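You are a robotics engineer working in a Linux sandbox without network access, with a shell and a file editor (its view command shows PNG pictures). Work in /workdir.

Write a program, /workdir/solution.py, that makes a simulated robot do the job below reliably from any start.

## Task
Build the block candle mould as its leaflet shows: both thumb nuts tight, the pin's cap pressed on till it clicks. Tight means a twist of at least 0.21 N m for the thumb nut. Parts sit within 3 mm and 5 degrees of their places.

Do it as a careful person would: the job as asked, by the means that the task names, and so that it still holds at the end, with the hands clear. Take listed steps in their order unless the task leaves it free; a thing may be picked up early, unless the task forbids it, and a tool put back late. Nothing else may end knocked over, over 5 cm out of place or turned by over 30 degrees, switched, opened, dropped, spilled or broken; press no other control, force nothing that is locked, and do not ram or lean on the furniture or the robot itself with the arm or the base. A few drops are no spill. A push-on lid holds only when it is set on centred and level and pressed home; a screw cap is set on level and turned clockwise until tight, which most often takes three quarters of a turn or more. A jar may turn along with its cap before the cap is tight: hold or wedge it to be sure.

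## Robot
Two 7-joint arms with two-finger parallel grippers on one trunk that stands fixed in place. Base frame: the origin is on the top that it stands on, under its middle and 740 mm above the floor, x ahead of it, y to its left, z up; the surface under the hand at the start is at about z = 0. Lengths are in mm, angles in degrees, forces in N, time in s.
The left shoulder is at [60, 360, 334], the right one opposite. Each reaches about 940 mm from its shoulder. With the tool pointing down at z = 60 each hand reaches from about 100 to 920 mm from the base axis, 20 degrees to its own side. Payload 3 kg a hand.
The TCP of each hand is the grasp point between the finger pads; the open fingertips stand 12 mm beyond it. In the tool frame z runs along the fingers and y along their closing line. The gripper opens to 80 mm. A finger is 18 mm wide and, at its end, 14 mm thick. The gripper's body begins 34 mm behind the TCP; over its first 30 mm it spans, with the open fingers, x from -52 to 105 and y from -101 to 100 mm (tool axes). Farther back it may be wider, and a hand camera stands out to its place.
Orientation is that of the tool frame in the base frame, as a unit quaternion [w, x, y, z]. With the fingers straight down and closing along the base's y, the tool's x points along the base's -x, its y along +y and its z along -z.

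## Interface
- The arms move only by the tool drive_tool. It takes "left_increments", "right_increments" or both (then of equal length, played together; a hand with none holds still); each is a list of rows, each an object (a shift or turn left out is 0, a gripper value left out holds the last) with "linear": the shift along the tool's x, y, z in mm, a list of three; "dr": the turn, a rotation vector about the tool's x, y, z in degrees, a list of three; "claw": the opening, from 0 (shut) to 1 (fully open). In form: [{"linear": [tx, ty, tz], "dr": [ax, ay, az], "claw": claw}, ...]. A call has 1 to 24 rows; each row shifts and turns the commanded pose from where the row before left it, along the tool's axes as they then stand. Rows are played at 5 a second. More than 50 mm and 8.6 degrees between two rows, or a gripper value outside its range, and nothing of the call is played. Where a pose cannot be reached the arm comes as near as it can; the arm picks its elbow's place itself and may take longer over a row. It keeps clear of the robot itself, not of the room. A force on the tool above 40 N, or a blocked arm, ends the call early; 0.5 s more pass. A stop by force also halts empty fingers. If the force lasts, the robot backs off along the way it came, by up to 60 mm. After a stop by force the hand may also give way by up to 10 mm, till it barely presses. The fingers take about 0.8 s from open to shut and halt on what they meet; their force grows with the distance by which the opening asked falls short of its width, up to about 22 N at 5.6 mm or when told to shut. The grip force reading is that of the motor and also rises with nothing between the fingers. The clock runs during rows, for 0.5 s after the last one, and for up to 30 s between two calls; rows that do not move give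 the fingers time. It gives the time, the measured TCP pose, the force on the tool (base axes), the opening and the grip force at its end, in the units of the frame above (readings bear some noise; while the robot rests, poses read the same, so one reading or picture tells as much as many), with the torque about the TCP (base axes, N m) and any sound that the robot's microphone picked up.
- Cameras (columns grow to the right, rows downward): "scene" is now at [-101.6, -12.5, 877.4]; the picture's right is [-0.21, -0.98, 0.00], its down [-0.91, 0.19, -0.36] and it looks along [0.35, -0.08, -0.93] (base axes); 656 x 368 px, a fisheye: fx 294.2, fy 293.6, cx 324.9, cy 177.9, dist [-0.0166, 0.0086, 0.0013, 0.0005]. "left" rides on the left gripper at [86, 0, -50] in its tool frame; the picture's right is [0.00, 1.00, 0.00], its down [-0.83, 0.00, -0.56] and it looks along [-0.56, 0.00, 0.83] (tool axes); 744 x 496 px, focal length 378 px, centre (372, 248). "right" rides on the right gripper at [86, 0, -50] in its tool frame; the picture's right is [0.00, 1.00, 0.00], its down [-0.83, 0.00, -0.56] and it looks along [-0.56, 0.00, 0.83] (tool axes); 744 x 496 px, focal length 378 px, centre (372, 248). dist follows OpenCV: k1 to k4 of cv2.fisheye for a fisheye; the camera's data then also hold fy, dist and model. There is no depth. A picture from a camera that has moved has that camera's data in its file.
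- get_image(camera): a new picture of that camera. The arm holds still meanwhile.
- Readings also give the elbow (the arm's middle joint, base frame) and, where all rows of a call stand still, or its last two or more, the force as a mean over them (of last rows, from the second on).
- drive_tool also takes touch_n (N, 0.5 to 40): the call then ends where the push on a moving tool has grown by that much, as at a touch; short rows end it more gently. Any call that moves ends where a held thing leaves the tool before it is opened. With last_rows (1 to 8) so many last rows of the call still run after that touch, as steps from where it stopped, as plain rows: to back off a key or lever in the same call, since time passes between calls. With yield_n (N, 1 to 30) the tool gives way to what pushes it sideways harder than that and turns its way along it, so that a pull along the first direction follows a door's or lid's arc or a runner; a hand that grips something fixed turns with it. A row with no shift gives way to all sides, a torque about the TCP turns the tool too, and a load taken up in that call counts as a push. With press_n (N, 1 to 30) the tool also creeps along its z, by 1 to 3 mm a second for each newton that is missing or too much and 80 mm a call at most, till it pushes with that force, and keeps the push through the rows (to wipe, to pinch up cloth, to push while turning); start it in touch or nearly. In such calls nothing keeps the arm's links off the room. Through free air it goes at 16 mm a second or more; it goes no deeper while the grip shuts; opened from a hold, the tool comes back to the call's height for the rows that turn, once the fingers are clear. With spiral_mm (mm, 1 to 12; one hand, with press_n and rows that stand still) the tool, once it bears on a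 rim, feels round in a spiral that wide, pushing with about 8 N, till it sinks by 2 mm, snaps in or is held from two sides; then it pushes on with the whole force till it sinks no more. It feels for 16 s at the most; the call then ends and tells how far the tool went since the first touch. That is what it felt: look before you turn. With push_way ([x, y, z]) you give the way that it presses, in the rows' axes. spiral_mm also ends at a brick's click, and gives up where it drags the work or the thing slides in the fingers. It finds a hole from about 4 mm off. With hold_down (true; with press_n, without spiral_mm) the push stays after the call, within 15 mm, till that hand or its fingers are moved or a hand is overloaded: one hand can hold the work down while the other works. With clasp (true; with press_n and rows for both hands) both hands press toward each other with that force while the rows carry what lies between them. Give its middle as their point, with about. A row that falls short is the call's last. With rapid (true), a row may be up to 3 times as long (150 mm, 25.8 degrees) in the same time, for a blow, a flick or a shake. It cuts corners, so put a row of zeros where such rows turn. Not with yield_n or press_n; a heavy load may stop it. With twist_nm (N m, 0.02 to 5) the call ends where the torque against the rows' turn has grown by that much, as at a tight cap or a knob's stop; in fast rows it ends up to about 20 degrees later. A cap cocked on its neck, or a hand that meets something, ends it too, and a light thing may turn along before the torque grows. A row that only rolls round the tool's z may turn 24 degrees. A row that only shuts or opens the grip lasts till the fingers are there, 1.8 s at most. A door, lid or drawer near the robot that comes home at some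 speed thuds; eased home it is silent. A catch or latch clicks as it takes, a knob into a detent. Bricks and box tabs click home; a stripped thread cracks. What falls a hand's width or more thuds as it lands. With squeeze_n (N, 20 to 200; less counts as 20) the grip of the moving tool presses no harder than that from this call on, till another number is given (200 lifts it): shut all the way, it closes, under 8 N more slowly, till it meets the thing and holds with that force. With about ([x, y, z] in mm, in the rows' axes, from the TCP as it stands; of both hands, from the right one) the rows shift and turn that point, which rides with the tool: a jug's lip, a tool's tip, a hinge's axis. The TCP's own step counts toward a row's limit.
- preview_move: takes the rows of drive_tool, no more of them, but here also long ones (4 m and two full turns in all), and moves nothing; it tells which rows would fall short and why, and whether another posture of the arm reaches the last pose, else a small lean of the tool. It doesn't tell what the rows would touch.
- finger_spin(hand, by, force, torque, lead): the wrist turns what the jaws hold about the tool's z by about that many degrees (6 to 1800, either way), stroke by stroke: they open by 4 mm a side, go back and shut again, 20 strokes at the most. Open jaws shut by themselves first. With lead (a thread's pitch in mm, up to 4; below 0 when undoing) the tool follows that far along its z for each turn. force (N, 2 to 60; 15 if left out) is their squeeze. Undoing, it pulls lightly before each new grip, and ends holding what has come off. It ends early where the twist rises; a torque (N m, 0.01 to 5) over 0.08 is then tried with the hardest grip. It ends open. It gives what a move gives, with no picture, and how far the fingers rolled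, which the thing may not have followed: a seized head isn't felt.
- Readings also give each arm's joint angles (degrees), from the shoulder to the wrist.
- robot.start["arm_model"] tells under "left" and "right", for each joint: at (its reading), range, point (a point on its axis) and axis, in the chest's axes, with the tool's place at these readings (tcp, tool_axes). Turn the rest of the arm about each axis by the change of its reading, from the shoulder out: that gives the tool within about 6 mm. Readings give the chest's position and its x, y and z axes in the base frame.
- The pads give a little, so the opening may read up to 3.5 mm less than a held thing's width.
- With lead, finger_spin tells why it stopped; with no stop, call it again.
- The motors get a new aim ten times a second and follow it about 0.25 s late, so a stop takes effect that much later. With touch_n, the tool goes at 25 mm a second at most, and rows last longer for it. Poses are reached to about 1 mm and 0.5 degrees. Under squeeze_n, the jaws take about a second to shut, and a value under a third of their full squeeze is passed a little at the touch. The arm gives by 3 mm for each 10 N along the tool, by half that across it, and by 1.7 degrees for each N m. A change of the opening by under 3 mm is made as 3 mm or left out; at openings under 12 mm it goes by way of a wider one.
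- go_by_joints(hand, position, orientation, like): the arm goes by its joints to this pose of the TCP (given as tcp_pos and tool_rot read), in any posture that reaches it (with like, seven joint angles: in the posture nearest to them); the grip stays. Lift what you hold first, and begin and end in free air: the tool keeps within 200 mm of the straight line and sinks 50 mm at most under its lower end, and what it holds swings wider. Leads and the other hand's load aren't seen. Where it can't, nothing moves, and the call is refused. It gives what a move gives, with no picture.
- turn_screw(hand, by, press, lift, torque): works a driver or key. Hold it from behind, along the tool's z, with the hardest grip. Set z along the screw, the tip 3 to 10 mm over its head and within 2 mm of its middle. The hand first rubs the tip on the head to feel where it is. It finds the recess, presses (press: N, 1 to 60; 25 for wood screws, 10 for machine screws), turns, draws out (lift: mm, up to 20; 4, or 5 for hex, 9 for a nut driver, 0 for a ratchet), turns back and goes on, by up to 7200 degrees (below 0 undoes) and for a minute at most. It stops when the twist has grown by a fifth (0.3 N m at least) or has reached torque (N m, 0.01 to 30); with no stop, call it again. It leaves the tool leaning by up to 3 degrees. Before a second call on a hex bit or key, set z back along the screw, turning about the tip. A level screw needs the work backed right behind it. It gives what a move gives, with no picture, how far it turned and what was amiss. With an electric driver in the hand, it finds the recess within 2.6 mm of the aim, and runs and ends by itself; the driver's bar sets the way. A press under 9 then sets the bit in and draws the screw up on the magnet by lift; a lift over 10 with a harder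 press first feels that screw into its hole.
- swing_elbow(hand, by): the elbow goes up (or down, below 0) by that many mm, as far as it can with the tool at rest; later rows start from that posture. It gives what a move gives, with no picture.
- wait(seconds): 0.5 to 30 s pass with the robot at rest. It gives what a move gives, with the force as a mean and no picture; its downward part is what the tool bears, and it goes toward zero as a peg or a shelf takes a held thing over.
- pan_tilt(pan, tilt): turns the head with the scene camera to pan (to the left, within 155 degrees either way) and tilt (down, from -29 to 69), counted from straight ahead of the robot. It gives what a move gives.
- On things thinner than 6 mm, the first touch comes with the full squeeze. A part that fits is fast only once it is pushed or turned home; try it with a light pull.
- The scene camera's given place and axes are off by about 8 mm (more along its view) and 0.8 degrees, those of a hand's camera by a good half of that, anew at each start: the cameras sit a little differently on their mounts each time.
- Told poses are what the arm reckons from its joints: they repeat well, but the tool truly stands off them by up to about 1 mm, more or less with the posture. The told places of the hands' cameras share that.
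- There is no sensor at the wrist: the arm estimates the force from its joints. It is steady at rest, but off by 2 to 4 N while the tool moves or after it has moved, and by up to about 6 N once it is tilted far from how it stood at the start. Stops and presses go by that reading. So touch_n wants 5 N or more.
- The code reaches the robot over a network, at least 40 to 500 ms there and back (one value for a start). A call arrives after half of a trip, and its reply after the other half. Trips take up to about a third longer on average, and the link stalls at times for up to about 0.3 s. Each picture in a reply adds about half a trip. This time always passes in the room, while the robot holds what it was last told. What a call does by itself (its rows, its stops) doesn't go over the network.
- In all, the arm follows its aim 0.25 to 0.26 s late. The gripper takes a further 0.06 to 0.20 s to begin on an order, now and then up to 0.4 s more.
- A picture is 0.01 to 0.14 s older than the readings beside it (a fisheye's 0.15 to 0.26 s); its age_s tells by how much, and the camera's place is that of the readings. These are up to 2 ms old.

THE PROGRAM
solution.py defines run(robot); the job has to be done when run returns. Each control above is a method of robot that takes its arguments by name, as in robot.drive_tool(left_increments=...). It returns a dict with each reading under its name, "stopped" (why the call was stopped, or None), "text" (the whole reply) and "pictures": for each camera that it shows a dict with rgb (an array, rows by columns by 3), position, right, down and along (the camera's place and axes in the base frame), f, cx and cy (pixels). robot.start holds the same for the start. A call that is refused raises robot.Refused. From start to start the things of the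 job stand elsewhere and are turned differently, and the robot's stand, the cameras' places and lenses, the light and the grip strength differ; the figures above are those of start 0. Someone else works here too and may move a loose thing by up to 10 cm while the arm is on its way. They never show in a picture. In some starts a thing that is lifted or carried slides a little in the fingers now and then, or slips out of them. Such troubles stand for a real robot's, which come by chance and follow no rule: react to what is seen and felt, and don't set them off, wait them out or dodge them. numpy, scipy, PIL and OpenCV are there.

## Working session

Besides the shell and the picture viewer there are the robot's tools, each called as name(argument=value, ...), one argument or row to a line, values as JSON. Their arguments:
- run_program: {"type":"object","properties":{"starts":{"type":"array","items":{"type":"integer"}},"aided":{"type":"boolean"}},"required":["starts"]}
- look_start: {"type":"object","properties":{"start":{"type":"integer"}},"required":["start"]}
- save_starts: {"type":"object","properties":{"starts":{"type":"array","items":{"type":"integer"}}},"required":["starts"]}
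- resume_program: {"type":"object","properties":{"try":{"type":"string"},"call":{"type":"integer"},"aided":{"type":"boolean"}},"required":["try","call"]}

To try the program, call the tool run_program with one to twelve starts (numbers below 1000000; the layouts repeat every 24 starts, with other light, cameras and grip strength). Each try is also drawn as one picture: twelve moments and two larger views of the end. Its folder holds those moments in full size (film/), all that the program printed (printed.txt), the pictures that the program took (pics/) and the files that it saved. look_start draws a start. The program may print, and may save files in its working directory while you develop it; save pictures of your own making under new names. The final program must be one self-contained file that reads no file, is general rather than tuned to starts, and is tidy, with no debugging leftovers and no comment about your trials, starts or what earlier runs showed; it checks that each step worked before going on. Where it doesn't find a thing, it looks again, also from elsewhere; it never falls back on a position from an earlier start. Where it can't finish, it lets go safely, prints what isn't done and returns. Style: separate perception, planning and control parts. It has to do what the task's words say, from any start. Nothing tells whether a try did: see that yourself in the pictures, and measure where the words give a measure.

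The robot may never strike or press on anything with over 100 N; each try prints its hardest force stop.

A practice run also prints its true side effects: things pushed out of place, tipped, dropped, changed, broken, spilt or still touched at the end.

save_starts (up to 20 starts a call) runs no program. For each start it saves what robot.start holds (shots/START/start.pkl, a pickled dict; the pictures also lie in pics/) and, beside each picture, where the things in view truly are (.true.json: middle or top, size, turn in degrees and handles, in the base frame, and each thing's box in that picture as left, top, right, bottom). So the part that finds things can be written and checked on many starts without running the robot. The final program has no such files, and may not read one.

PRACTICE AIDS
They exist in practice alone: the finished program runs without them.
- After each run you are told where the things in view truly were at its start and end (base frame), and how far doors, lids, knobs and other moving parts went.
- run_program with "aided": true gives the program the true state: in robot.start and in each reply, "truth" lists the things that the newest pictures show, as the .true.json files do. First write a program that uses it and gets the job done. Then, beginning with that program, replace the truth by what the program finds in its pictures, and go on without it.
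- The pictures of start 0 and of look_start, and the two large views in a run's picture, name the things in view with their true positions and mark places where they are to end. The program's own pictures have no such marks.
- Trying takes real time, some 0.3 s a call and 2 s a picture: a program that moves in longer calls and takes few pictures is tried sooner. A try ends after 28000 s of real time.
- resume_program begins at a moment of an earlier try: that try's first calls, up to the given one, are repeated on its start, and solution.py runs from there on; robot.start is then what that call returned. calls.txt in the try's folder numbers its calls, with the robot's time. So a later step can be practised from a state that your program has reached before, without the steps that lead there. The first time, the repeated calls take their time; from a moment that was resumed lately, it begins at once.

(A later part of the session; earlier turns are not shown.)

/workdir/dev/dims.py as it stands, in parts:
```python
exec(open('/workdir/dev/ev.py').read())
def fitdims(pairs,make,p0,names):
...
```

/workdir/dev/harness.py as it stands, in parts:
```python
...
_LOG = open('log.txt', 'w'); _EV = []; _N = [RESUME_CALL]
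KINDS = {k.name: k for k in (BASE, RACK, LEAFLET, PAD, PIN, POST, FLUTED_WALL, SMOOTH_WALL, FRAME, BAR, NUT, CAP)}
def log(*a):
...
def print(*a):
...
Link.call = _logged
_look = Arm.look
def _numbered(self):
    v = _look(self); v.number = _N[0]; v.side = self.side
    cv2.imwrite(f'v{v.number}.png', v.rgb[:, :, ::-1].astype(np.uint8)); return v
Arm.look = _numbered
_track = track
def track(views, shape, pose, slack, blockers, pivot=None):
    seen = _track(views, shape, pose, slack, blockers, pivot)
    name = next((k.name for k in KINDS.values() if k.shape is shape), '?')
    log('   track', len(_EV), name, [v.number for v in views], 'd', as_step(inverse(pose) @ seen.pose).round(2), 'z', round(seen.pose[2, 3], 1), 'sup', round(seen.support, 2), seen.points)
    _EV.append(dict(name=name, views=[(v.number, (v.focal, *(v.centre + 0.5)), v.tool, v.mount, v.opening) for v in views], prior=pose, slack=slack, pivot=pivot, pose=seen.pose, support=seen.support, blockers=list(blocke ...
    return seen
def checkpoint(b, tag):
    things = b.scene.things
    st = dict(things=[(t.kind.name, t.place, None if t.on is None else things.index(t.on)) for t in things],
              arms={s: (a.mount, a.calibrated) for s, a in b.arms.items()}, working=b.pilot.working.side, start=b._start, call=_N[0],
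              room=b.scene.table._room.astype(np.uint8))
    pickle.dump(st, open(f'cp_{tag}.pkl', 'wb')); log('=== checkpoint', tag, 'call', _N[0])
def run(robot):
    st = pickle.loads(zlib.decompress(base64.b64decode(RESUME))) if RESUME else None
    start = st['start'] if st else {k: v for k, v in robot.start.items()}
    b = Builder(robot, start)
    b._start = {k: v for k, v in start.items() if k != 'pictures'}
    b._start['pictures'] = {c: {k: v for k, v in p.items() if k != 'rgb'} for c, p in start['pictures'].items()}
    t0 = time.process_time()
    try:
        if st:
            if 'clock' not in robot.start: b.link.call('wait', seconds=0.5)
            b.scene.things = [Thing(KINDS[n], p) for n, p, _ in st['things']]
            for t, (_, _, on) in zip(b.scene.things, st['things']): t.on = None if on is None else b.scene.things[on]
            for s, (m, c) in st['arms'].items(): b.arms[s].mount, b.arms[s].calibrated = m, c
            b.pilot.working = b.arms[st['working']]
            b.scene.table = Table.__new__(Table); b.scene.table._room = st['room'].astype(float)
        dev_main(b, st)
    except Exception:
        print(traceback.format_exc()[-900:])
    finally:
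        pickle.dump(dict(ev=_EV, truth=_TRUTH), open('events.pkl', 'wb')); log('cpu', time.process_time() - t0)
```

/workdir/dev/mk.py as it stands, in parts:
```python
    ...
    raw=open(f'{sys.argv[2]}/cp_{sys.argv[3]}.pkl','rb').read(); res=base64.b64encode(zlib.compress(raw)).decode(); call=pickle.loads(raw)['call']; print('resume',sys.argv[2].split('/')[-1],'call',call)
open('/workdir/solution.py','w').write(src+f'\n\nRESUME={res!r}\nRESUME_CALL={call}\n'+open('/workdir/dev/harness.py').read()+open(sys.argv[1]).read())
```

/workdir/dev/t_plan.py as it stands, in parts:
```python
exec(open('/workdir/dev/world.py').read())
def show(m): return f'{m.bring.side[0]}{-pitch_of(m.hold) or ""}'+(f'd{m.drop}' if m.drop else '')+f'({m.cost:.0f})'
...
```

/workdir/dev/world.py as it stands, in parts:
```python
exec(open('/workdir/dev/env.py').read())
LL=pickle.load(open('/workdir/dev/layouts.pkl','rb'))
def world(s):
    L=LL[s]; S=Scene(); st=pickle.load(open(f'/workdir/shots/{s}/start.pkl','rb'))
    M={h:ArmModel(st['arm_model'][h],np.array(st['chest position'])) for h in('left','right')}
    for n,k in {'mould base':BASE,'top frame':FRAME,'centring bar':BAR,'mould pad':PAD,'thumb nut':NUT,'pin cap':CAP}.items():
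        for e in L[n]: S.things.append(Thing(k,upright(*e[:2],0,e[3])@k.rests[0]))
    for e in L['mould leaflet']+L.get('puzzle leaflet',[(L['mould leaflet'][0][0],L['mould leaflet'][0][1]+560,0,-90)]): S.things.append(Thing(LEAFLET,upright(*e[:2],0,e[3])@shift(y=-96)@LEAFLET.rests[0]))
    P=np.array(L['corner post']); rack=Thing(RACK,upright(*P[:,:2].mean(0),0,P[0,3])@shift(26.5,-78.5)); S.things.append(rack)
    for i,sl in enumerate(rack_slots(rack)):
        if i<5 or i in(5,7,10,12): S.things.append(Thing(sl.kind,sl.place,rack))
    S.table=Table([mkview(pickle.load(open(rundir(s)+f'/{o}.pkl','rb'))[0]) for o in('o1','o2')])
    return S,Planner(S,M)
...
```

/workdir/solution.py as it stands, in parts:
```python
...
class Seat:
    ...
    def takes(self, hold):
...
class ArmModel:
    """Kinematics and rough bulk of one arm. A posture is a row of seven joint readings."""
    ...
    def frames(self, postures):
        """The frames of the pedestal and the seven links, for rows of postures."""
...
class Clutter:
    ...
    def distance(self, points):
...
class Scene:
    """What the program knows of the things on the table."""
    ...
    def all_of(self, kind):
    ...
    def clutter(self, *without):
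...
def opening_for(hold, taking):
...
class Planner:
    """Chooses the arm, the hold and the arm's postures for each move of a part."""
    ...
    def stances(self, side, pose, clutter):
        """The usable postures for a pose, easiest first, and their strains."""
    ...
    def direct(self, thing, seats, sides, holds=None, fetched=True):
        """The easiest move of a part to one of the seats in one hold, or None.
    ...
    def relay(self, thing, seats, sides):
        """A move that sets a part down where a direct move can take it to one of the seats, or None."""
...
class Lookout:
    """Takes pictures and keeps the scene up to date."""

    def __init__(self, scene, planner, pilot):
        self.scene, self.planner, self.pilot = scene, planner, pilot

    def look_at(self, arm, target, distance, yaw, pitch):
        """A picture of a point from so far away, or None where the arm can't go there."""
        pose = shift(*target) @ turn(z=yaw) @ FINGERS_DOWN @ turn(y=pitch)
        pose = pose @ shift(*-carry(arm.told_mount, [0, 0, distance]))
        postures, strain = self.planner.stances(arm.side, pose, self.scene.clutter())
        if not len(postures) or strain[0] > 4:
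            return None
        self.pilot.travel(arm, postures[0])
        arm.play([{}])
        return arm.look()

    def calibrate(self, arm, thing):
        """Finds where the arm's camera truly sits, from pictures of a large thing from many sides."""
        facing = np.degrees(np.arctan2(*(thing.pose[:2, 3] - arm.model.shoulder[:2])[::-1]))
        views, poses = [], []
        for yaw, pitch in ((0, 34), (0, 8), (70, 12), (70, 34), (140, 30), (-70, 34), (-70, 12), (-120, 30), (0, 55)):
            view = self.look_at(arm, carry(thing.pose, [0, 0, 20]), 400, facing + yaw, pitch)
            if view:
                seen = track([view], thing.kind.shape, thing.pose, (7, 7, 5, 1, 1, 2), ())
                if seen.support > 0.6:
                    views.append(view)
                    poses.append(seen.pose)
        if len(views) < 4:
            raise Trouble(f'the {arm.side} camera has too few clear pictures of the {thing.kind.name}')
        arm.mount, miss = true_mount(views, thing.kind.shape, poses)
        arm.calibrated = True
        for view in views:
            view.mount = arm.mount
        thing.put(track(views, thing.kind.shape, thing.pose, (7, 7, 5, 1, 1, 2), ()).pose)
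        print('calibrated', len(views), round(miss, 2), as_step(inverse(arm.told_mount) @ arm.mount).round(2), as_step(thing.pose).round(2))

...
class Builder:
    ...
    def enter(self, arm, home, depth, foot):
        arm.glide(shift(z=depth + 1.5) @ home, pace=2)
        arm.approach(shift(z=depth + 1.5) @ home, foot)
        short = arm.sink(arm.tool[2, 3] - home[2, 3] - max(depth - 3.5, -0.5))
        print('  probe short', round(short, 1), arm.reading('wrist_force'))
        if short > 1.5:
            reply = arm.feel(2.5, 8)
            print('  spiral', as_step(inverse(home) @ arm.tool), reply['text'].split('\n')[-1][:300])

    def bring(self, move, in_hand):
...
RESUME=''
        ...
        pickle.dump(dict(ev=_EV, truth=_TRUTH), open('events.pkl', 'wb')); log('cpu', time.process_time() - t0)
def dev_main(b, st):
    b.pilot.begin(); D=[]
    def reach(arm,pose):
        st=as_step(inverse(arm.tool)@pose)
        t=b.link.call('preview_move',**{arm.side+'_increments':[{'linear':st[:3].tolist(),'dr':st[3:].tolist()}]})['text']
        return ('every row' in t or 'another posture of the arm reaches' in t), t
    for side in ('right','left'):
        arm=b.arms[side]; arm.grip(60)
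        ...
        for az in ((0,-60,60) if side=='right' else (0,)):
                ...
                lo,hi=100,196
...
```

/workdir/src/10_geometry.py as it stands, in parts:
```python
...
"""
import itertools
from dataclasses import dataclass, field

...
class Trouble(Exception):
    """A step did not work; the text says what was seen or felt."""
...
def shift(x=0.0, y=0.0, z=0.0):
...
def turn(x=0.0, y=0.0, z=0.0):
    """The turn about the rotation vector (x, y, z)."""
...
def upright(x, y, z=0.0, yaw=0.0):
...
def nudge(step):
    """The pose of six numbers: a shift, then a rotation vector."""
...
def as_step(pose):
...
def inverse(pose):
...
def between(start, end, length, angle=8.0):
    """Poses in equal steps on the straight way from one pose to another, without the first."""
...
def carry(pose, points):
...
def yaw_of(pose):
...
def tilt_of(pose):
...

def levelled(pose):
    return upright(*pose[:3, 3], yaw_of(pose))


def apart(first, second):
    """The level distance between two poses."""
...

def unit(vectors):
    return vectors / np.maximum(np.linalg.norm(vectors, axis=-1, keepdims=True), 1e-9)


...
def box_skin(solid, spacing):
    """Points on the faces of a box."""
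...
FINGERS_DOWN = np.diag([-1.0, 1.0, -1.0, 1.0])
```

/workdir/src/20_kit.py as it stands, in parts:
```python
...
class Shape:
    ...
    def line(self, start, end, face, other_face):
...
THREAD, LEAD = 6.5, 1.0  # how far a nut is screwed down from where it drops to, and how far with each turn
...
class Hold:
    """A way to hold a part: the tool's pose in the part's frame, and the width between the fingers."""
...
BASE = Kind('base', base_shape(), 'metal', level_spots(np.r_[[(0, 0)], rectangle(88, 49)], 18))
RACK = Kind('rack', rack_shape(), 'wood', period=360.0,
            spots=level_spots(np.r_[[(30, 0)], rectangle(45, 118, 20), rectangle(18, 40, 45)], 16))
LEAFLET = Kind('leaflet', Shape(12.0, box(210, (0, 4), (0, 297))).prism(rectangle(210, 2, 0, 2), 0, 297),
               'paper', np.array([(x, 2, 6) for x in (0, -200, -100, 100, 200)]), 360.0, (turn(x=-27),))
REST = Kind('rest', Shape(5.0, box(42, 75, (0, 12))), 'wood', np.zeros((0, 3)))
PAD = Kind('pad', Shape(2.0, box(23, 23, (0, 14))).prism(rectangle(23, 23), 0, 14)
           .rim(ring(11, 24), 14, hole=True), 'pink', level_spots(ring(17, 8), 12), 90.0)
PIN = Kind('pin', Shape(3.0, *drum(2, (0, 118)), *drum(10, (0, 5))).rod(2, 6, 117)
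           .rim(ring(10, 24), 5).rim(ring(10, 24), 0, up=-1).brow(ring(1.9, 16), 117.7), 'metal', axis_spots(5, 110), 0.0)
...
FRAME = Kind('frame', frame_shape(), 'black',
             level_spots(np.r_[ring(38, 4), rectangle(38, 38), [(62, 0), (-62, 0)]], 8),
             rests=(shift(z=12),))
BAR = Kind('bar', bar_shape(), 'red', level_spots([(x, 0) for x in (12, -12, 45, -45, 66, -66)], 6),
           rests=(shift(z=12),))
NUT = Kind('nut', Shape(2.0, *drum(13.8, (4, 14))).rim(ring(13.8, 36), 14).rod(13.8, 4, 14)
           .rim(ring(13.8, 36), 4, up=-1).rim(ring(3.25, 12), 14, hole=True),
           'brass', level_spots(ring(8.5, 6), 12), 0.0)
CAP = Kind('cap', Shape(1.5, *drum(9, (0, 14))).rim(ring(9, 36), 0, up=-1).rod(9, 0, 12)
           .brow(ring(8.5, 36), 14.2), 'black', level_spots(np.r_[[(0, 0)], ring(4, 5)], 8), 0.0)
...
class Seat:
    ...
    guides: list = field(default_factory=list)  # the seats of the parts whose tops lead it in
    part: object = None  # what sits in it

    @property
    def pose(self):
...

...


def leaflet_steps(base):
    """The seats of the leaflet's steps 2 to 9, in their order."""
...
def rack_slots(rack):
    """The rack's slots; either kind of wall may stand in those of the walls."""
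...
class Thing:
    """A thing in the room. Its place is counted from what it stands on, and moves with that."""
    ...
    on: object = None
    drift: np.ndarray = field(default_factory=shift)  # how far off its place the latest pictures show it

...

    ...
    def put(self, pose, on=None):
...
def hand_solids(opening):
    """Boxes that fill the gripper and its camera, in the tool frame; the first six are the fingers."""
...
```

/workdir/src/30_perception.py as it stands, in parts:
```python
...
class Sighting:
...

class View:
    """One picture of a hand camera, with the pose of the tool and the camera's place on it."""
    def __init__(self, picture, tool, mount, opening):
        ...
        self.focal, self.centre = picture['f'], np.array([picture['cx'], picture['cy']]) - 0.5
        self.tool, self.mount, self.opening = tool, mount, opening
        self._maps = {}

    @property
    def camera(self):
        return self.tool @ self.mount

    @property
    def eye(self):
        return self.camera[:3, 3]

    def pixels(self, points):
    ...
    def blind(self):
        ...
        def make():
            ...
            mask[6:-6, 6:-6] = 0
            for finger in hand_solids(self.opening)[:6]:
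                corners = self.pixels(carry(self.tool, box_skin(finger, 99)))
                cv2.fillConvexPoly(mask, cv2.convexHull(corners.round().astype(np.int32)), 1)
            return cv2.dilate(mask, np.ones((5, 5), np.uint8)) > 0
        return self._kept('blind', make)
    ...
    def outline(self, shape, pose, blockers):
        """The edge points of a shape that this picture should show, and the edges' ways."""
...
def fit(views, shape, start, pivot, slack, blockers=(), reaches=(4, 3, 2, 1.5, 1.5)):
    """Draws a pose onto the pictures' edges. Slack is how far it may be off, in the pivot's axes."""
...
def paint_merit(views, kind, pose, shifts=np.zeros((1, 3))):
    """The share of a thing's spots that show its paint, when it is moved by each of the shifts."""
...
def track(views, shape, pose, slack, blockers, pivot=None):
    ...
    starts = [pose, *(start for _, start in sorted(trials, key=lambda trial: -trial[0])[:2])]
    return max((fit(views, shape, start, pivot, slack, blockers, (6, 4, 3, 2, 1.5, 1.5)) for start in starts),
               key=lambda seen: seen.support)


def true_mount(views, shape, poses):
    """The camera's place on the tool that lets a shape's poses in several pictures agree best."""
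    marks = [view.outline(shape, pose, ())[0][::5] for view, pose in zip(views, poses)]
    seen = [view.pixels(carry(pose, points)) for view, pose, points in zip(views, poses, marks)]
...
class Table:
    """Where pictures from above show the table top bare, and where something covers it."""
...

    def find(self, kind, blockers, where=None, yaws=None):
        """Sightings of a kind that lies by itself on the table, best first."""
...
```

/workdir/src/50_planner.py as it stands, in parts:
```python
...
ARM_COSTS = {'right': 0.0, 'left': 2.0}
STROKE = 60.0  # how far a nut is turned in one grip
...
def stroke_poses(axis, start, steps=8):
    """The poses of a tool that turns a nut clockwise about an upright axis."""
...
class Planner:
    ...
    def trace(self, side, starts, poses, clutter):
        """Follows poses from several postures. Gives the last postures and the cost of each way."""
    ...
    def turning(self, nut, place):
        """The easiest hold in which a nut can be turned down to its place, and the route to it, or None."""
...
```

```bash
cd /workdir && cat > src/60_control.py <<'EOF'


# ================================================================================================
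# Control
# ================================================================================================

class Refusal(Trouble):
    """The robot would not carry out a motion; nothing has moved."""


class Link:
    """The connection to the robot. It keeps the latest readings and all the sounds that were heard."""

    def __init__(self, robot):
        self.robot, self.readings, self.sounds = robot, robot.start, []

    def call(self, name, **arguments):
        try:
            reply = getattr(self.robot, name)(**arguments)
        except self.robot.Refused as refusal:
            raise Refusal(f'{name} was refused: {refusal}') from None
        if 'clock' in reply:
            self.readings = reply
        self.sounds += [line for line in reply['text'].splitlines() if line.startswith('heard')]
        return reply


def camera_pose(picture):
    pose = shift(*picture['position'])
    pose[:3, :3] = Rotation.from_matrix(np.c_[picture['right'], picture['down'], picture['along']]).as_matrix()
    return pose


def tool_pose(readings, side):
    pose = shift(*readings[f'{side}_tcp_pos'])
    pose[:3, :3] = Rotation.from_quat(np.roll(readings[f'{side}_tool_rot'], -1)).as_matrix()
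    return pose


def rows_through(poses):
    """The rows that take the tool from the first pose through the others."""
    steps = [as_step(inverse(start) @ end) for start, end in zip(poses, poses[1:])]
    return [{'linear': step[:3].tolist(), 'dr': step[3:].tolist()} for step in steps]


def claw(opening):
    return {'claw': float(np.clip(opening / 80, 0, 1))}


class Arm:
    """One arm with its gripper and its camera."""

    def __init__(self, link, side, model, told_mount):
        self.link, self.side, self.model = link, side, model
        self.told_mount, self.mount, self.calibrated = told_mount, told_mount, False
        self.grip = None

    def reading(self, name):
        return np.array(self.link.readings[f'{self.side}_{name}'], float)

    @property
    def tool(self):
        return tool_pose(self.link.readings, self.side)

    @property
    def opening(self):
        return float(self.reading('gripper_width'))

    def look(self):
        picture = self.link.call('get_image', camera=self.side)['pictures'][self.side]
        view = View(picture, camera_pose(picture) @ inverse(self.told_mount), self.mount, self.opening)
        return view if self.grip is None else self.grip.watch(view)

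    def play(self, rows, **options):
        return self.link.call('drive_tool', **{f'{self.side}_increments': rows}, **options)

    def drive(self, poses, **options):
        """Moves the tool through poses, one to a row. Gives why it was stopped, or None."""
        rows = rows_through([self.tool, *poses])
        for first in range(0, len(rows), 24):
            stopped = self.play(rows[first:first + 24], **options)['stopped']
            if stopped:
                return stopped
        return None

    def can_reach(self, poses):
        rows = rows_through([self.tool, *poses])
        return 'fall short' not in self.link.call('preview_move', **{f'{self.side}_increments': rows})['text']

    def glide(self, goal, pace=12.0, **options):
        """Moves the tool in a straight line through free air and lets it come to rest."""
        for _ in range(2):
            stopped = self.drive([*between(self.tool, goal, pace, 5), goal], **options)
            if stopped:
                raise Trouble(f'the {self.side} hand was stopped: {stopped}')
            if is_near(self.tool, goal, 2, 1.5):
                return
        if not is_near(self.tool, goal, 4, 2.5):
            raise Trouble(f'the {self.side} hand fell short of its aim')

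    def approach(self, pose, points, within=0.35):
        """Comes down onto a pose, anew till some points of the tool's frame are plumb over their aims.

        The joints stick on short steps, so each correction is made on a way up and down again.
        """
        for _ in range(6):
            miss = np.linalg.norm((carry(self.tool, points) - carry(pose, points))[:, :2], axis=1).max()
            if miss <= within:
                break
            aim = self.tool @ nudge((1 if miss > 1 else 0.7) * as_step(inverse(self.tool) @ pose))
            self.drive([shift(z=height) @ aim for height in (3, 6, 4, 2, 0)])

    def lower(self, depth, pace=2.0, **options):
        """Moves the aim straight down, or up for a depth below 0. Gives why it was stopped, or None."""
        return self.drive(between(self.tool, shift(z=-depth) @ self.tool, pace), **options)

    def sink(self, height, pace=2.0, **options):
        """Moves straight down to a height and eases off if it is held up. Gives how far above that it is."""
        stopped = self.lower(self.tool[2, 3] - height, pace, **options)
        short = self.tool[2, 3] - height
        if short > 1.5 and not stopped:
            self.lower(1 - short)
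        return short

    def feel(self, reach, force):
        """Presses down and feels round in a spiral for a hole."""
        self.play([{}] * 2, press_n=force, spiral_mm=reach, push_way=(-self.tool[2, :3]).tolist())

    def press(self, height, force):
        """Presses down in short steps till something snaps in, and eases off. Gives whether it snapped."""
        heard, idle, aim = len(self.link.sounds), self.reading('wrist_force')[2], self.tool[2, 3]

        def snapped():
            return any(word in sound for sound in self.link.sounds[heard:] for word in ('snap', 'click'))

        while not snapped() and self.reading('wrist_force')[2] - idle < force and aim > height - 25:
            aim -= 1.2
            if self.lower(1.2) or self.tool[2, 3] < height:
                aim = self.tool[2, 3]
                break
        self.lower(min(aim - self.tool[2, 3], 0), 4)
        return snapped()

    def swing(self, posture):
        pose = self.model.frames(posture)[-1][0]
        quaternion = np.roll(Rotation.from_matrix(pose[:3, :3]).as_quat(), 1)
        reply = self.link.call('go_by_joints', hand=self.side, position=pose[:3, 3].tolist(),
                               orientation=quaternion.tolist(), like=posture.tolist())
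        if reply['stopped']:
            raise Trouble(f'the {self.side} arm was stopped: {reply["stopped"]}')

    def open(self, opening):
        self.play([claw(opening), {}])

    def shut(self):
        self.open(0)


class Wrench:
    """Turns a nut clockwise, stroke by stroke, and feels the twist that this takes."""
    FIRM, ENOUGH = 0.16, 0.32  # N m: a twist that shows that the nut bears, and one that leaves it surely tight

    def __init__(self, arm, axis, opening):
        self.arm, self.axis, self.opening, self.start = arm, axis, opening, arm.tool

    def stroke(self, grip, parts=1):
        """One stroke forth and back, with a pause after each of its parts. Gives the twists in the pauses."""
        steps, twists = max(parts, 8), []
        poses = [shift(z=-0.8 * k / steps) @ pose for k, pose in enumerate(stroke_poses(self.axis, self.start, steps))]
        for part, rows in enumerate(np.array_split(rows_through(poses), parts)):
            self.play([claw(0)] * (grip and not part) + list(rows) + [{}] * 3)
            twists.append(self.arm.reading('ft_torque')[2])
        self.play([claw(self.opening), *rows_through(poses[::-max(steps // 8, 1)]), {}])
        if not is_near(self.arm.tool, self.start, 1.5, 2):
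            self.arm.glide(self.start, pace=3)
        return np.array(twists)

    def play(self, rows):
        stopped = self.arm.play(rows)['stopped']
        if stopped:
            raise Trouble(f'the {self.arm.side} hand was stopped at a nut: {stopped}')

    def run_down(self, turns):
        """Turns the nut till it bears. Gives whether it did so within a number of turns."""
        idle, firm = np.mean([self.stroke(False) for _ in range(3)]), []
        while len(firm) < turns * 360 / STROKE and sum(firm[-3:]) < 2:
            twist = self.stroke(True)[0] - idle
            log('  twist', round(twist, 2))
            firm.append(twist > self.FIRM)
        return sum(firm[-3:]) >= 2

    def tighten(self):
        """A slow stroke at the end of which the jaws slip on the nut. Gives the greatest twist."""
        idle = self.stroke(False, 16)
        twists = self.stroke(True, 16)
        log('  slow', idle, twists)
        twists = twists - np.polyval(np.polyfit(range(16), idle, 1), range(16))
        return np.convolve(twists, [0.5, 0.5], 'valid').max()


class Pilot:
    """Takes the arms through free air and along routes. One arm works while the other is parked."""

    def __init__(self, arms, planner):
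        self.arms, self.planner, self.working, self.route = arms, planner, arms['right'], None

    def begin(self):
        for arm in self.arms.values():
            arm.glide(shift(-60, 0, max(400 - arm.tool[2, 3], 0)) @ arm.tool, pace=30)
        self.arms['left'].swing(self.planner.parked['left'])

    def park(self):
        self.travel(self.working, self.planner.parked[self.working.side])

    def travel(self, arm, posture):
        if self.working is not arm:
            self.park()
            self.working = arm
        start = arm.reading('joint angles')
        load = arm.grip and carry(arm.grip.pose, arm.grip.thing.kind.shape.skin[::5])
        way = self.planner.way(arm.side, start, posture, load)
        if way is None:
            raise Refusal(f'there is no free way for the {arm.side} arm')
        for end in way:
            for stage in np.linspace(start, end, int(np.abs(end - start)[:6].max() / 70) + 2)[1:]:
                self.swing(arm, start, stage)
                start = stage

    def swing(self, arm, start, end, splits=2):
        """A swing by the joints. One that the robot refuses is made in halves."""
        try:
            arm.swing(end)
        except Refusal:
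            if not splits:
                raise
            self.swing(arm, start, (start + end) / 2, splits - 1)
            self.swing(arm, (start + end) / 2, end, splits - 1)

    def enter(self, route, stroke=()):
        """Goes to a route's gate and has the robot check the way down from there and up again."""
        arm, way = self.arms[route.side], [route.above, route.lifted, route.work, *stroke]
        try:
            self.travel(arm, route.posture)
            arm.play([{}])
            if not arm.can_reach([*way, *way[-2::-1], route.gate]):
                raise Refusal(f'the {arm.side} arm would fall short on its way down')
        except Refusal:
            self.planner.refused.append(route)
            raise
        self.route = route

    def leave(self, until='gate'):
        """Goes straight up and then back along the route that was entered, if any."""
        arm, route = self.working, self.route
        if route is not None:
            rise = route.lifted[2, 3] - arm.tool[2, 3]
            if rise > 2:
                arm.glide(shift(z=rise) @ arm.tool, pace=6)
            if arm.tool[2, 3] < route.above[2, 3] - 5:
                arm.glide(route.above)
            if until == 'gate':
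                arm.glide(route.gate, pace=20)
                self.route = None
EOF
python3 - <<'EOF'
p='/workdir/src/10_geometry.py'; s=open(p).read()
s=s.replace('''def unit(vectors):''','''def is_near(first, second, length, angle):
    step = as_step(inverse(first) @ second)
    return np.linalg.norm(step[:3]) <= length and np.linalg.norm(step[3:]) <= angle


def unit(vectors):''')
open(p,'w').write(s)
p='/workdir/src/30_perception.py'; s=open(p).read()
s=s.replace('''        self.tool, self.mount, self.opening = tool, mount, opening
        self._maps = {}
''','''        self.tool, self.mount, self.opening = tool, mount, opening
        self.in_front = [(tool, hand_solids(opening)[:6])]
        self._maps = {}

    def past(self, pose, solids):
        """The same picture, blind also where it shows a part in the hand."""
        view = copy.copy(self)
        view.in_front, view._maps = [*self.in_front, (pose, solids)], {}
        return view
''')
s=s.replace('''            for finger in hand_solids(self.opening)[:6]:
                corners = self.pixels(carry(self.tool, box_skin(finger, 99)))
                cv2.fillConvexPoly(mask, cv2.convexHull(corners.round().astype(np.int32)), 1)
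''','''            for pose, solids in self.in_front:
                for solid in solids:
                    skin = carry(pose, box_skin(solid, 20))
                    ahead = self.pixels(skin[(skin - self.eye) @ self.camera[:3, 2] > 10])
                    if len(ahead):
                        cv2.fillConvexPoly(mask, cv2.convexHull(ahead.round().astype(np.int32)), 1)
''')
s=s.replace('''def true_mount(''','''def find_again(views, shape, pose, slack, wide_slack, blockers, pivot=None):
    """Tracks a shape that should not have moved. Gives the sighting and whether it clearly did move."""
    steady = track(views, shape, pose, slack, blockers, pivot)
    if steady.support < 0.85:
        moved = track(views, shape, pose, wide_slack, blockers, pivot)
        if moved.support > steady.support + 0.15:
            return moved, True
    return steady, False


class Grip:
    """A part in a hand, and what the hand's pictures show of how it sits there."""
    FIRM, SLID = (0.2, 0.6, 0.2, 0.5, 0.1, 0.5), (3, 0.6, 4, 0.5, 5, 0.5)  # slacks in the tool's axes

    def __init__(self, side, thing, hold, pose, opening):
        self.side, self.thing, self.planned, self.opening = side, thing, hold, opening
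        self.pose = self.anchor = pose
        self.squash = np.diag([1, opening / hold.width if thing.kind is PAD else 1, 1, 1])
        self.support = 1.0

    @property
    def hold(self):
        if self.planned.rough or is_near(self.planned.pose, inverse(self.pose), 1.5, 1.5):
            return self.planned
        return Hold(inverse(self.pose), self.planned.width)

    def watch(self, view):
        """Fits the part to a picture of its hand. Gives the picture for looking past the part."""
        shape, frame = self.thing.kind.shape, view.tool @ self.squash
        seen, slid = find_again([view], shape, frame @ self.anchor, self.FIRM, self.SLID, (), view.tool)
        self.support = seen.support
        if seen.support > 0.4:
            self.pose = inverse(frame) @ seen.pose
            self.pose[:3, :3] = Rotation.from_matrix(self.pose[:3, :3]).as_matrix()
            if slid:
                log('  SLID', as_step(self.pose @ inverse(self.anchor)))
                self.anchor = self.pose
        return view.past(view.tool @ self.pose, shape.solids)


def true_mount(''')
s=s.replace('''    def find(self, kind, blockers''','''    def strangers(self, clutter):
        """Points on whatever covers the table ahead of the robot's feet, away from the known things."""
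        points = self.covered[(np.abs(self.covered[:, 0] - 320) < 140)]
        return points[clutter.distance(points) > 40][::2] + [0, 0, 36]

    def find(self, kind, blockers''')
open(p,'w').write(s)
p='/workdir/src/10_geometry.py'; s=open(p).read()
s=s.replace("import itertools\n","import copy\nimport itertools\n"); open(p,'w').write(s)
EOF
cat > src/70_lookout.py <<'EOF'


# Points on the table for pictures from above, each with the yaw of the hand; the later rounds look from elsewhere.
OVERVIEWS = (((350, -430, 0), (350, -60, 0)), ((270, -560, -40), (260, -150, 30)), ((300, -330, 25), (380, -620, 0)))
LOOSE = ((BASE, 1), (RACK, 1), (FRAME, 1), (BAR, 1), (PAD, 1), (NUT, 2), (CAP, 1))
UNCALIBRATED = (7, 7, 5, 1, 1, 2)  # how far off a camera may show a thing before its place on the hand is known


def slacks(thing):
    """How far off its place a thing may seem to stand if it was left alone, and how far if it was nudged."""
    yaw = np.degrees(0.3 / np.linalg.norm(thing.kind.shape.corners[:, :2], axis=1).max()) if thing.kind.period else 0.01
    if thing.on is None:
        return np.array([1, 1, 0.3, 0.05, 0.05, yaw]), np.array([4, 4, 0.7, 0.1, 0.1, 10 * yaw])
    lean = 1.5 if thing.kind is PIN else 0.4
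    return np.array([0.6, 0.6, 0.4, lean, lean, yaw]), np.array([1.5, 1.5, 2.5, 3, 3, 3 * yaw])


class Lookout:
    """Takes pictures and keeps the scene up to date."""

    def __init__(self, scene, planner, pilot):
        self.scene, self.planner, self.pilot = scene, planner, pilot

    def look_at(self, arm, target, distance, yaw, pitch):
        """A picture of a point from so far away, or None where the arm can't go there."""
        pose = shift(*target) @ turn(z=yaw) @ FINGERS_DOWN @ turn(y=pitch)
        pose = pose @ shift(*-carry(arm.told_mount, [0, 0, distance]))
        postures, strain = self.planner.stances(arm.side, pose, self.scene.clutter())
        if not len(postures) or strain[0] > 4:
            return None
        try:
            self.pilot.travel(arm, postures[0])
        except Refusal:
            return None
        arm.play([{}])
        return arm.look()

    def overview(self, places):
        views = [self.look_at(self.pilot.arms['right'], (x, y, 0), 600, yaw, 34) for x, y, yaw in places]
        return list(filter(None, views))

    def calibrate(self, arm, thing):
        """Finds where the arm's camera truly sits, from pictures of a large thing from many sides."""
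        facing = np.degrees(np.arctan2(*(thing.pose[:2, 3] - arm.model.shoulder[:2])[::-1]))
        shape, blockers, views, poses = thing.kind.shape, self.scene.blockers(thing), [], []
        for yaw, pitch in ((0, 34), (0, 8), (70, 12), (70, 34), (140, 30), (-70, 34), (-70, 12), (-120, 30), (0, 55)):
            view = self.look_at(arm, carry(thing.pose, [0, 0, 20]), 400, facing + yaw, pitch)
            if view:
                seen = track([view], shape, thing.pose, UNCALIBRATED, blockers)
                if seen.support > 0.6:
                    views.append(view)
                    poses.append(seen.pose)
        if len(views) < 4:
            raise Trouble(f'the {arm.side} camera has too few clear pictures of the {thing.kind.name}')
        arm.mount, miss = true_mount(views, shape, poses, blockers)
        log('calibrated', arm.side, len(views), round(miss, 2), as_step(inverse(arm.told_mount) @ arm.mount).round(2))
        arm.calibrated = True
        for view in views:
            view.mount = arm.mount
        pose = track(views, shape, thing.pose, UNCALIBRATED, blockers).pose
        log('  at', as_step(pose).round(2))
        thing.put(upright(*pose[:2, 3], 0, yaw_of(pose)))

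    def survey(self):
        """Calibrates the right camera and finds all the things of the job."""
        arm, views = self.pilot.arms['right'], []
        for places in OVERVIEWS:
            views += self.overview(places)
            if not arm.calibrated:
                seen = best_of(seen for view in views for seen in Table([view]).find(BASE, ()))
                if seen.support < 0.5:
                    continue
                self.scene.things = [Thing(BASE, seen.pose)]
                self.calibrate(arm, self.scene.things[0])
                for view in views:
                    view.mount = arm.mount
            self.scene.table = Table(views)
            for kind, count in LOOSE:
                for _ in range(count - len(self.scene.all_of(kind))):
                    self.discover(kind)
            if not self.missing():
                self.note_surroundings()
                return
        raise Trouble(f'no picture shows the {" or the ".join(self.missing())}')

    def missing(self):
        return [kind.name for kind, count in LOOSE if len(self.scene.all_of(kind)) < count]

    def search(self, kind, where=None):
        """The pose of a thing that lies on the table and is none of the known things, or None."""
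        others = self.scene.all_of(kind)
        seen = best_of(seen for seen in self.scene.table.find(kind, self.scene.blockers(), where)
                       if all(apart(seen.pose, other.pose) > 20 for other in others))
        log('search', kind.name, as_step(seen.pose).round(1), round(seen.support, 2))
        return seen.pose if seen.support > 0.45 else None

    def discover(self, kind):
        pose = self.search(kind)
        if pose is not None:
            thing, views = Thing(kind, pose), self.scene.table.views
            self.scene.things.append(thing)
            for slot in rack_slots(thing) if kind is RACK else ():
                rivals = [other for other in rack_slots(thing) if np.allclose(other.place, slot.place)]
                if slot.kind is max(rivals, key=lambda other: paint_merit(views, other.kind, other.pose)[0]).kind:
                    self.scene.things.append(Thing(slot.kind, slot.place, thing))

    def note_surroundings(self):
        """Adds what the arms must keep clear of: the frame's rest, the leaflets and any other things."""
        scene, table = self.scene, self.scene.table
        frame, bar = scene.all_of(FRAME)[0].pose, scene.all_of(BAR)[0].pose
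        side = np.sign(carry(inverse(frame), bar[:3, 3])[1])
        scene.things.append(Thing(REST, upright(*carry(frame, [0, 26 * side, 0])[:2], 0, yaw_of(frame))))
        back = table.covered[table.covered[:, 0] > 430]
        back = back[table.room(back - [18, 0, 0]) > 0]
        for seen in table.find(LEAFLET, scene.blockers(), back, (-102, -78)):
            if len(scene.all_of(LEAFLET)) < 2 and all(apart(seen.pose, other.pose) > 400 for other in scene.all_of(LEAFLET)):
                scene.things.append(Thing(LEAFLET, seen.pose))
                log('leaflet', seen.pose[:3, 3].round(), round(yaw_of(seen.pose)), round(seen.support, 2))
        scene.strangers = table.strangers(scene.clutter())

    def follow(self, views, thing):
        """Corrects a thing's pose by some pictures. Gives whether they show it, or None if it is out of sight."""
        seen, moved = find_again(views, thing.kind.shape, thing.anchor, *slacks(thing), self.scene.blockers(thing))
        if seen.points < 20:
            return None
        if seen.support < (0.55 if thing.on is None else 0.4):
            return False
        if moved:
            log('  MOVED', thing.kind.name, as_step(inverse(thing.anchor) @ seen.pose))
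            thing.put(seen.pose, thing.on)
        thing.drift = inverse(thing.anchor) @ seen.pose
        return True

    def confirm(self, views, *things):
        """Follows some things, each after what it stands on. The latest picture has to show them, too."""
        for thing in dict.fromkeys(other for thing in things for other in (thing.on, thing) if other):
            if self.follow(views, thing) is False or (len(views) > 1 and not self.shows(views[-1], thing)):
                raise Trouble(f'the {thing.kind.name} is not seen where it should be')

    def shows(self, view, thing):
        seen = fit([view], thing.kind.shape, thing.pose, thing.pose, slacks(thing)[0], self.scene.blockers(thing), (2, 1.5))
        return seen.points < 20 or seen.support > 0.35

    def look_round(self):
        """Looks at the whole table again and finds the things that have been moved."""
        lost, views = [thing for thing in self.scene.things if thing.on is None and thing.kind in dict(LOOSE)], []
        for places in OVERVIEWS:
            views += self.overview(places)
            self.scene.table = Table(views)
            lost = [thing for thing in lost if not self.follow(views, thing)]
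            for thing in list(lost):
                gone = [other for other in self.scene.things if other in lost or other.on in lost]
                self.scene.things = [other for other in self.scene.things if other not in gone]
                pose = self.search(thing.kind)
                self.scene.things += gone
                if pose is not None:
                    twin = max(thing.kind.twins, key=lambda twin: np.trace(inverse(thing.pose) @ pose @ twin))
                    print(f'The {thing.kind.name} is now {apart(pose, thing.pose):.0f} mm from where it was.')
                    thing.put(pose @ twin)
                    lost.remove(thing)
            if not lost:
                return
        raise Trouble(f'no picture shows the {lost[0].kind.name} any more')
EOF
python3 - <<'EOF'
p='/workdir/src/30_perception.py'; s=open(p).read()
s=s.replace("def true_mount(views, shape, poses):","def true_mount(views, shape, poses, blockers):").replace("view.outline(shape, pose, ())[0][::5]","view.outline(shape, pose, blockers)[0][::5]")
s=s.replace('''class View:''','''def best_of(sightings):
    return max(sightings, key=lambda seen: seen.support, default=Sighting(shift(), 0.0, 0))


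class View:''')
s=s.replace('''    return max((fit(views, shape, start, pivot, slack, blockers, (6, 4, 3, 2, 1.5, 1.5)) for start in starts),
               key=lambda seen: seen.support)''','''    return best_of(fit(views, shape, start, pivot, slack, blockers, (6, 4, 3, 2, 1.5, 1.5)) for start in starts)''')
open(p,'w').write(s)
EOF
cat > src/80_job.py <<'EOF'


# ================================================================================================
# The job
# ================================================================================================

TIGHT = 0.21  # N m


class Builder:
    """Goes through the leaflet's steps, checks each, and tries again where one did not work."""

    def __init__(self, robot, start):
        self.link, self.scene, self.arms = Link(robot), Scene(), {}
        for side in ARM_COSTS:
            model = ArmModel(start['arm_model'][side], np.array(start['chest position']))
            told_mount = inverse(tool_pose(start, side)) @ camera_pose(start['pictures'][side])
            self.arms[side] = Arm(self.link, side, model, told_mount)
        self.planner = Planner(self.scene, {side: arm.model for side, arm in self.arms.items()})
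        self.pilot = Pilot(self.arms, self.planner)
        self.lookout = Lookout(self.scene, self.planner, self.pilot)
        self.seats = []

    @property
    def grip(self):
        return next((arm.grip for arm in self.arms.values() if arm.grip), None)

    def build(self):
        if not self.seats:
            self.pilot.begin()
            self.lookout.survey()
            self.seats = leaflet_steps(self.scene.all_of(BASE)[0])
            checkpoint(self, 'survey')
        if not self.seats[0].part:
            self.persist(self.clear_the_way)
        for seat in self.seats:
            while not seat.part:
                self.persist(self.advance, seat)
                checkpoint(self, self.seats.index(seat))
            if seat.kind is NUT and not seat.tight:
                self.persist(self.tighten, seat)
                checkpoint(self, f't{self.seats.index(seat)}')
        self.pilot.park()

    def persist(self, action, *arguments):
        """Tries something till it works. A refused way is planned anew; other trouble calls for a look round."""
        patience = 6.0
        while True:
            try:
                return action(*arguments)
            except Trouble as trouble:
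                print(f'Trouble: {trouble}.')
                patience -= 0.3 if isinstance(trouble, Refusal) else 1
                if patience < 0:
                    raise
                if not isinstance(trouble, Refusal):
                    self.recover()

    def recover(self):
        arm = self.pilot.working
        if arm.grip and abs(arm.opening - arm.grip.opening) > 3:
            print(f'The {arm.grip.thing.kind.name} is no longer in the fingers.')
            arm.grip.thing.put(upright(*arm.tool[:2, 3]))
            self.scene.things.append(arm.grip.thing)
            arm.grip = None
        self.pilot.leave()
        self.lookout.look_round()

    def clear_the_way(self):
        """Moves the small parts that the mould would shut in, or that lie too near the robot for their last move."""
        for kind in (NUT, CAP):
            seats = [seat for seat in self.seats if seat.kind is kind]
            filled = self.seats[:self.seats.index(seats[0])]
            for thing in [self.grip.thing] if self.grip else self.scene.all_of(kind):
                if thing.kind is kind and (self.grip or not self.planner.direct(thing, seats, None, filled)):
                    move = self.planner.relay(thing, seats, self.grip, filled)
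                    if move:
                        self.carry_out(move)

    def advance(self, seat):
        """Makes the next move toward having a seat filled."""
        loose = [thing for thing in self.scene.all_of(seat.kind) if all(thing is not seat.part for seat in self.seats)]
        move = self.planner.move([self.grip.thing] if self.grip else loose, [seat], self.grip)
        if move is None:
            raise Trouble(f'neither arm has a way to take the {seat.kind.name} to its place')
        self.carry_out(move)

    def carry_out(self, move):
        log('MOVE', move.thing.kind.name, move.bring.side, 'at', move.hold.pose[:3, 3], 'lean', round(tilt_of(move.hold.pose @ FINGERS_DOWN)),
            'drop', move.drop, 'cost', round(move.cost, 1), 'to', move.seat.pose[:3, 3], move.seat.on and move.seat.on.kind.name)
        arm = self.ready(move.bring.side)
        if not arm.grip:
            self.fetch(arm, move)
            if arm.grip.hold is not move.hold:
                return self.carry_out(self.planner.move([move.thing], [move.seat], arm.grip) or move)
        self.pilot.enter(move.bring)
        if move.seat.on:
            self.fit_in(arm, move)
        else:
            self.set_down(arm, move)
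        self.let_go(arm, move)

    def ready(self, side):
        """An arm, with its camera calibrated on the nearer of the large things."""
        arm = self.arms[side]
        if not arm.calibrated:
            large = self.scene.all_of(BASE) + self.scene.all_of(RACK)
            self.lookout.calibrate(arm, min(large, key=lambda thing: apart(thing.pose, shift(*arm.model.shoulder))))
        return arm

    def come_down(self, arm, route, thing):
        """Takes the open hand down a route to a thing, and follows the thing in pictures on the way."""
        planned, views = inverse(thing.pose), []
        for pose in (route.above, route.lifted, route.work):
            views = [*views[-1:], arm.look()]
            self.lookout.confirm(views, thing)
            aim = shift(*(thing.pose @ planned @ pose)[:3, 3] - pose[:3, 3]) @ pose
            if thing.kind.period:
                aim = turned_like(aim, yaw_of(thing.pose @ planned))
            if pose is route.work:
                arm.glide(aim, pace=4, touch_n=9)
            else:
                arm.glide(aim)

    def fetch(self, arm, move):
        thing = move.thing
        arm.open(opening_for(move.hold, True))
        self.pilot.enter(move.fetch)
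        self.come_down(arm, move.fetch, thing)
        arm.shut()
        log('  gripped', arm.opening)
        if abs(arm.opening - move.hold.width + 1.3) > 2.8:
            width = arm.opening
            arm.open(opening_for(move.hold, True))
            raise Trouble(f'the fingers closed to {width:.0f} mm on the {thing.kind.name}')
        arm.grip = Grip(arm.side, thing, move.hold, inverse(arm.tool) @ thing.pose, arm.opening)
        self.scene.things.remove(thing)
        self.pilot.leave()
        arm.look()

    def hover(self, arm, move):
        """Brings a part over its seat by sight. Gives the tool's pose with the part in the seat."""
        seat, route, views = move.seat, move.bring, []

        def home():
            pose = arm.grip.pose
            if not seat.kind.period:
                pose = pose @ turn(z=yaw_of(inverse(route.work @ pose) @ seat.pose @ move.twin))
            return seat.mouth @ move.twin @ inverse(pose)

        for height in (None, seat.depth + 15, seat.depth + 6, 0):
            views = [*views[-1:], arm.look()]
            self.lookout.confirm(views, seat.on, *(guide.part for guide in seat.guides))
            if height != 0:
                arm.glide(route.above if height is None else shift(z=height) @ home(), pace=12 if height is None else 6)
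        return home()

    def fit_in(self, arm, move):
        """Leads a part into its seat, feeling for the way in if it is held up, and down to its place."""
        seat, home = move.seat, self.hover(arm, move)
        corners = seat.kind.shape.corners
        foot = carry(arm.grip.pose, corners[corners[:, 2] < 4.5] * bool(seat.kind.period))
        arm.glide(shift(z=seat.depth + 1.5) @ home, pace=2)
        arm.approach(shift(z=seat.depth + 1.5) @ home, foot)
        level = home[2, 3]
        short = arm.sink(level + max(seat.depth - 3.5, -0.5))
        log('  probe short', round(short, 1))
        if seat.kind is CAP:
            if not arm.press(level - 3, 36):
                raise Trouble('the cap did not click')
            return
        if short > 1.5:
            arm.feel(2.5, 8)
            log('  SPIRAL', as_step(inverse(home) @ arm.tool))
        arm.sink(level + (move.drop or -3), 3, touch_n=7)
        left = arm.tool[2, 3] - level - move.drop
        log('  down', round(left, 1))
        if left > 2:
            raise Trouble(f'the {seat.kind.name} stopped {left:.0f} mm above its place')

    def set_down(self, arm, move):
        route = move.bring
        arm.glide(route.above)
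        arm.glide(route.lifted)
        arm.sink(route.work[2, 3] - 1, 3, touch_n=7)

    def let_go(self, arm, move):
        """Leaves a part in its seat, and checks from two heights how it sits there."""
        thing, seat = move.thing, move.seat
        arm.open(opening_for(move.hold, False))
        arm.grip = None
        thing.put(seat.mouth @ move.twin, seat.on)
        self.scene.things.append(thing)
        self.pilot.leave('above')
        views = [arm.look()]
        self.pilot.leave()
        self.lookout.confirm([arm.look(), *views], thing)
        off = inverse(seat.pose @ move.twin) @ thing.pose
        log('  sits', as_step(off))
        if seat.on and (np.linalg.norm(off[:3, 3]) > 2.8 or tilt_of(off) > 4):
            raise Trouble(f'the {thing.kind.name} sits {np.linalg.norm(off[:3, 3]):.0f} mm and {tilt_of(off):.0f} degrees off')
        seat.part = thing

    def tighten(self, seat):
        """Screws a nut down that sits on its stud."""
        nut, place = seat.part, shift(z=-THREAD) @ seat.pose
        plan = self.planner.turning(nut, place)
        if plan is None:
            raise Trouble('neither arm has room to turn a nut')
        hold, route = plan
        log('TURN', route.side, round(tilt_of(hold.pose @ FINGERS_DOWN)), round(route.cost, 1))
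        arm, opening = self.ready(route.side), opening_for(hold, False)
        arm.open(opening)
        self.pilot.enter(route, stroke_poses(place, route.work, 2)[1:])
        self.come_down(arm, route, nut)
        wrench = Wrench(arm, nut.pose, opening)
        if not wrench.run_down(THREAD / LEAD + 3):
            raise Trouble('a nut turns without coming to bear')
        twist = wrench.tighten()
        nut.put(shift(z=-THREAD) @ seat.pose, seat.on)
        self.pilot.leave('above')
        self.lookout.confirm([arm.look()], nut)
        self.pilot.leave()
        log('  tight', round(twist, 2), as_step(inverse(seat.pose) @ nut.pose))
        if twist < TIGHT + 0.03:
            raise Trouble(f'a nut took a twist of only {twist:.2f} N m')
        seat.tight = True


def run(robot):
    Builder(robot, robot.start).build()
EOF
python3 - <<'EOF'
p='/workdir/src/10_geometry.py'; s=open(p).read()
s=s.replace('''def levelled(pose):
    return upright(*pose[:3, 3], yaw_of(pose))
''','''def turned_like(pose, yaw):
    """A pose turned on the spot about the upright."""
    return upright(*pose[:3, 3], yaw) @ shift(*-pose[:3, 3]) @ pose
''');open(p,'w').write(s)
p='/workdir/src/20_kit.py'; s=open(p).read()
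s=s.replace("    part: object = None  # what sits in it\n","    part: object = None  # what sits in it\n    tight: bool = False\n");open(p,'w').write(s)
p='/workdir/dev/harness.py'; s=open(p).read()
s=s[:s.index('def checkpoint')]+'''def checkpoint(b, tag):
    things = b.scene.things
    if b.grip or b.pilot.route: return
    st = dict(things=[(t.kind.name, t.place, None if t.on is None else things.index(t.on)) for t in things],
              arms={s: (a.mount, a.calibrated) for s, a in b.arms.items()}, working=b.pilot.working.side, start=b._start, call=_N[0],
              room=b.scene.table._room.astype(np.uint8), strangers=b.scene.strangers.astype(np.int16),
              seats=[(things.index(s.part) if s.part else None, s.tight) for s in b.seats])
    pickle.dump(st, open(f'cp_{tag}.pkl', 'wb')); log('=== checkpoint', tag, 'call', _N[0])
def run(robot):
    st = pickle.loads(zlib.decompress(base64.b64decode(RESUME))) if RESUME else None
    start = st['start'] if st else {k: v for k, v in robot.start.items()}
    b = Builder(robot, start)
    b._start = {k: v for k, v in start.items() if k not in ('pictures', 'truth')}
    b._start['pictures'] = {c: {k: v for k, v in p.items() if k != 'rgb'} for c, p in start['pictures'].items()}
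    t0 = time.process_time()
    try:
        if st:
            if 'clock' not in robot.start: b.link.call('wait', seconds=0.5)
            b.scene.things = [Thing(KINDS[n], p) for n, p, _ in st['things']]
            for t, (_, _, on) in zip(b.scene.things, st['things']): t.on = None if on is None else b.scene.things[on]
            for s, (m, c) in st['arms'].items(): b.arms[s].mount, b.arms[s].calibrated = m, c
            b.pilot.working = b.arms[st['working']]
            b.scene.table = Table.__new__(Table); b.scene.table._room = st['room'].astype(float)
            b.scene.strangers = st.get('strangers', b.scene.strangers).astype(float)
            base = b.scene.all_of(BASE)[0]; b.seats = leaflet_steps(base)
            for seat, (k, tight) in zip(b.seats, st.get('seats', [])): seat.part, seat.tight = None if k is None else b.scene.things[k], tight
            if 'seats' not in st:
                for seat in b.seats: seat.part = next((t for t in b.scene.all_of(seat.kind) if t.on is base and apart(t.pose, seat.pose) < 8), None)
        dev_main(b, st)
        print('FINISHED')
    except Exception:
        log(traceback.format_exc()); print(traceback.format_exc()[-400:])
    finally:
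        pickle.dump(dict(ev=_EV, truth=_TRUTH), open('events.pkl', 'wb')); log('cpu', time.process_time() - t0)
'''
s=s.replace("(BASE, RACK, LEAFLET,","(BASE, RACK, REST, LEAFLET,")
s=s.replace('''_look = Arm.look
def _numbered(self):
    v = _look(self); v.number = _N[0]; v.side = self.side
    cv2.imwrite(f'v{v.number}.png', v.rgb[:, :, ::-1].astype(np.uint8)); return v
Arm.look = _numbered
''','''_init = View.__init__
def _numbered(v, *a):
    _init(v, *a); v.number = _N[0]
    cv2.imwrite(f'v{v.number}.png', v.rgb[:, :, ::-1].astype(np.uint8))
View.__init__ = _numbered
''')
s=s.replace("support=seen.support, blockers=list(blockers)))","support=seen.support, blockers=list(blockers), fronts=[v.in_front for v in views]))")
open(p,'w').write(s)
for p in ('/workdir/dev/world.py','/workdir/dev/ev.py'):
    s=open(p).read().replace("(BASE, RACK, LEAFLET,","(BASE, RACK, REST, LEAFLET,"); open(p,'w').write(s)
open('/workdir/dev/m_all.py','w').write("def dev_main(b, st):\n    b.build()\n")
p='/workdir/dev/env.py'; s=open(p).read(); s+="def log(*a): pass\n"; open(p,'w').write(s)
EOF
python3 dev/mk.py dev/m_all.py runs/022_start2 12 && python3 -m pyflakes solution.py 2>/dev/null | head
```

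```text
resume 022_start2 call 430
```

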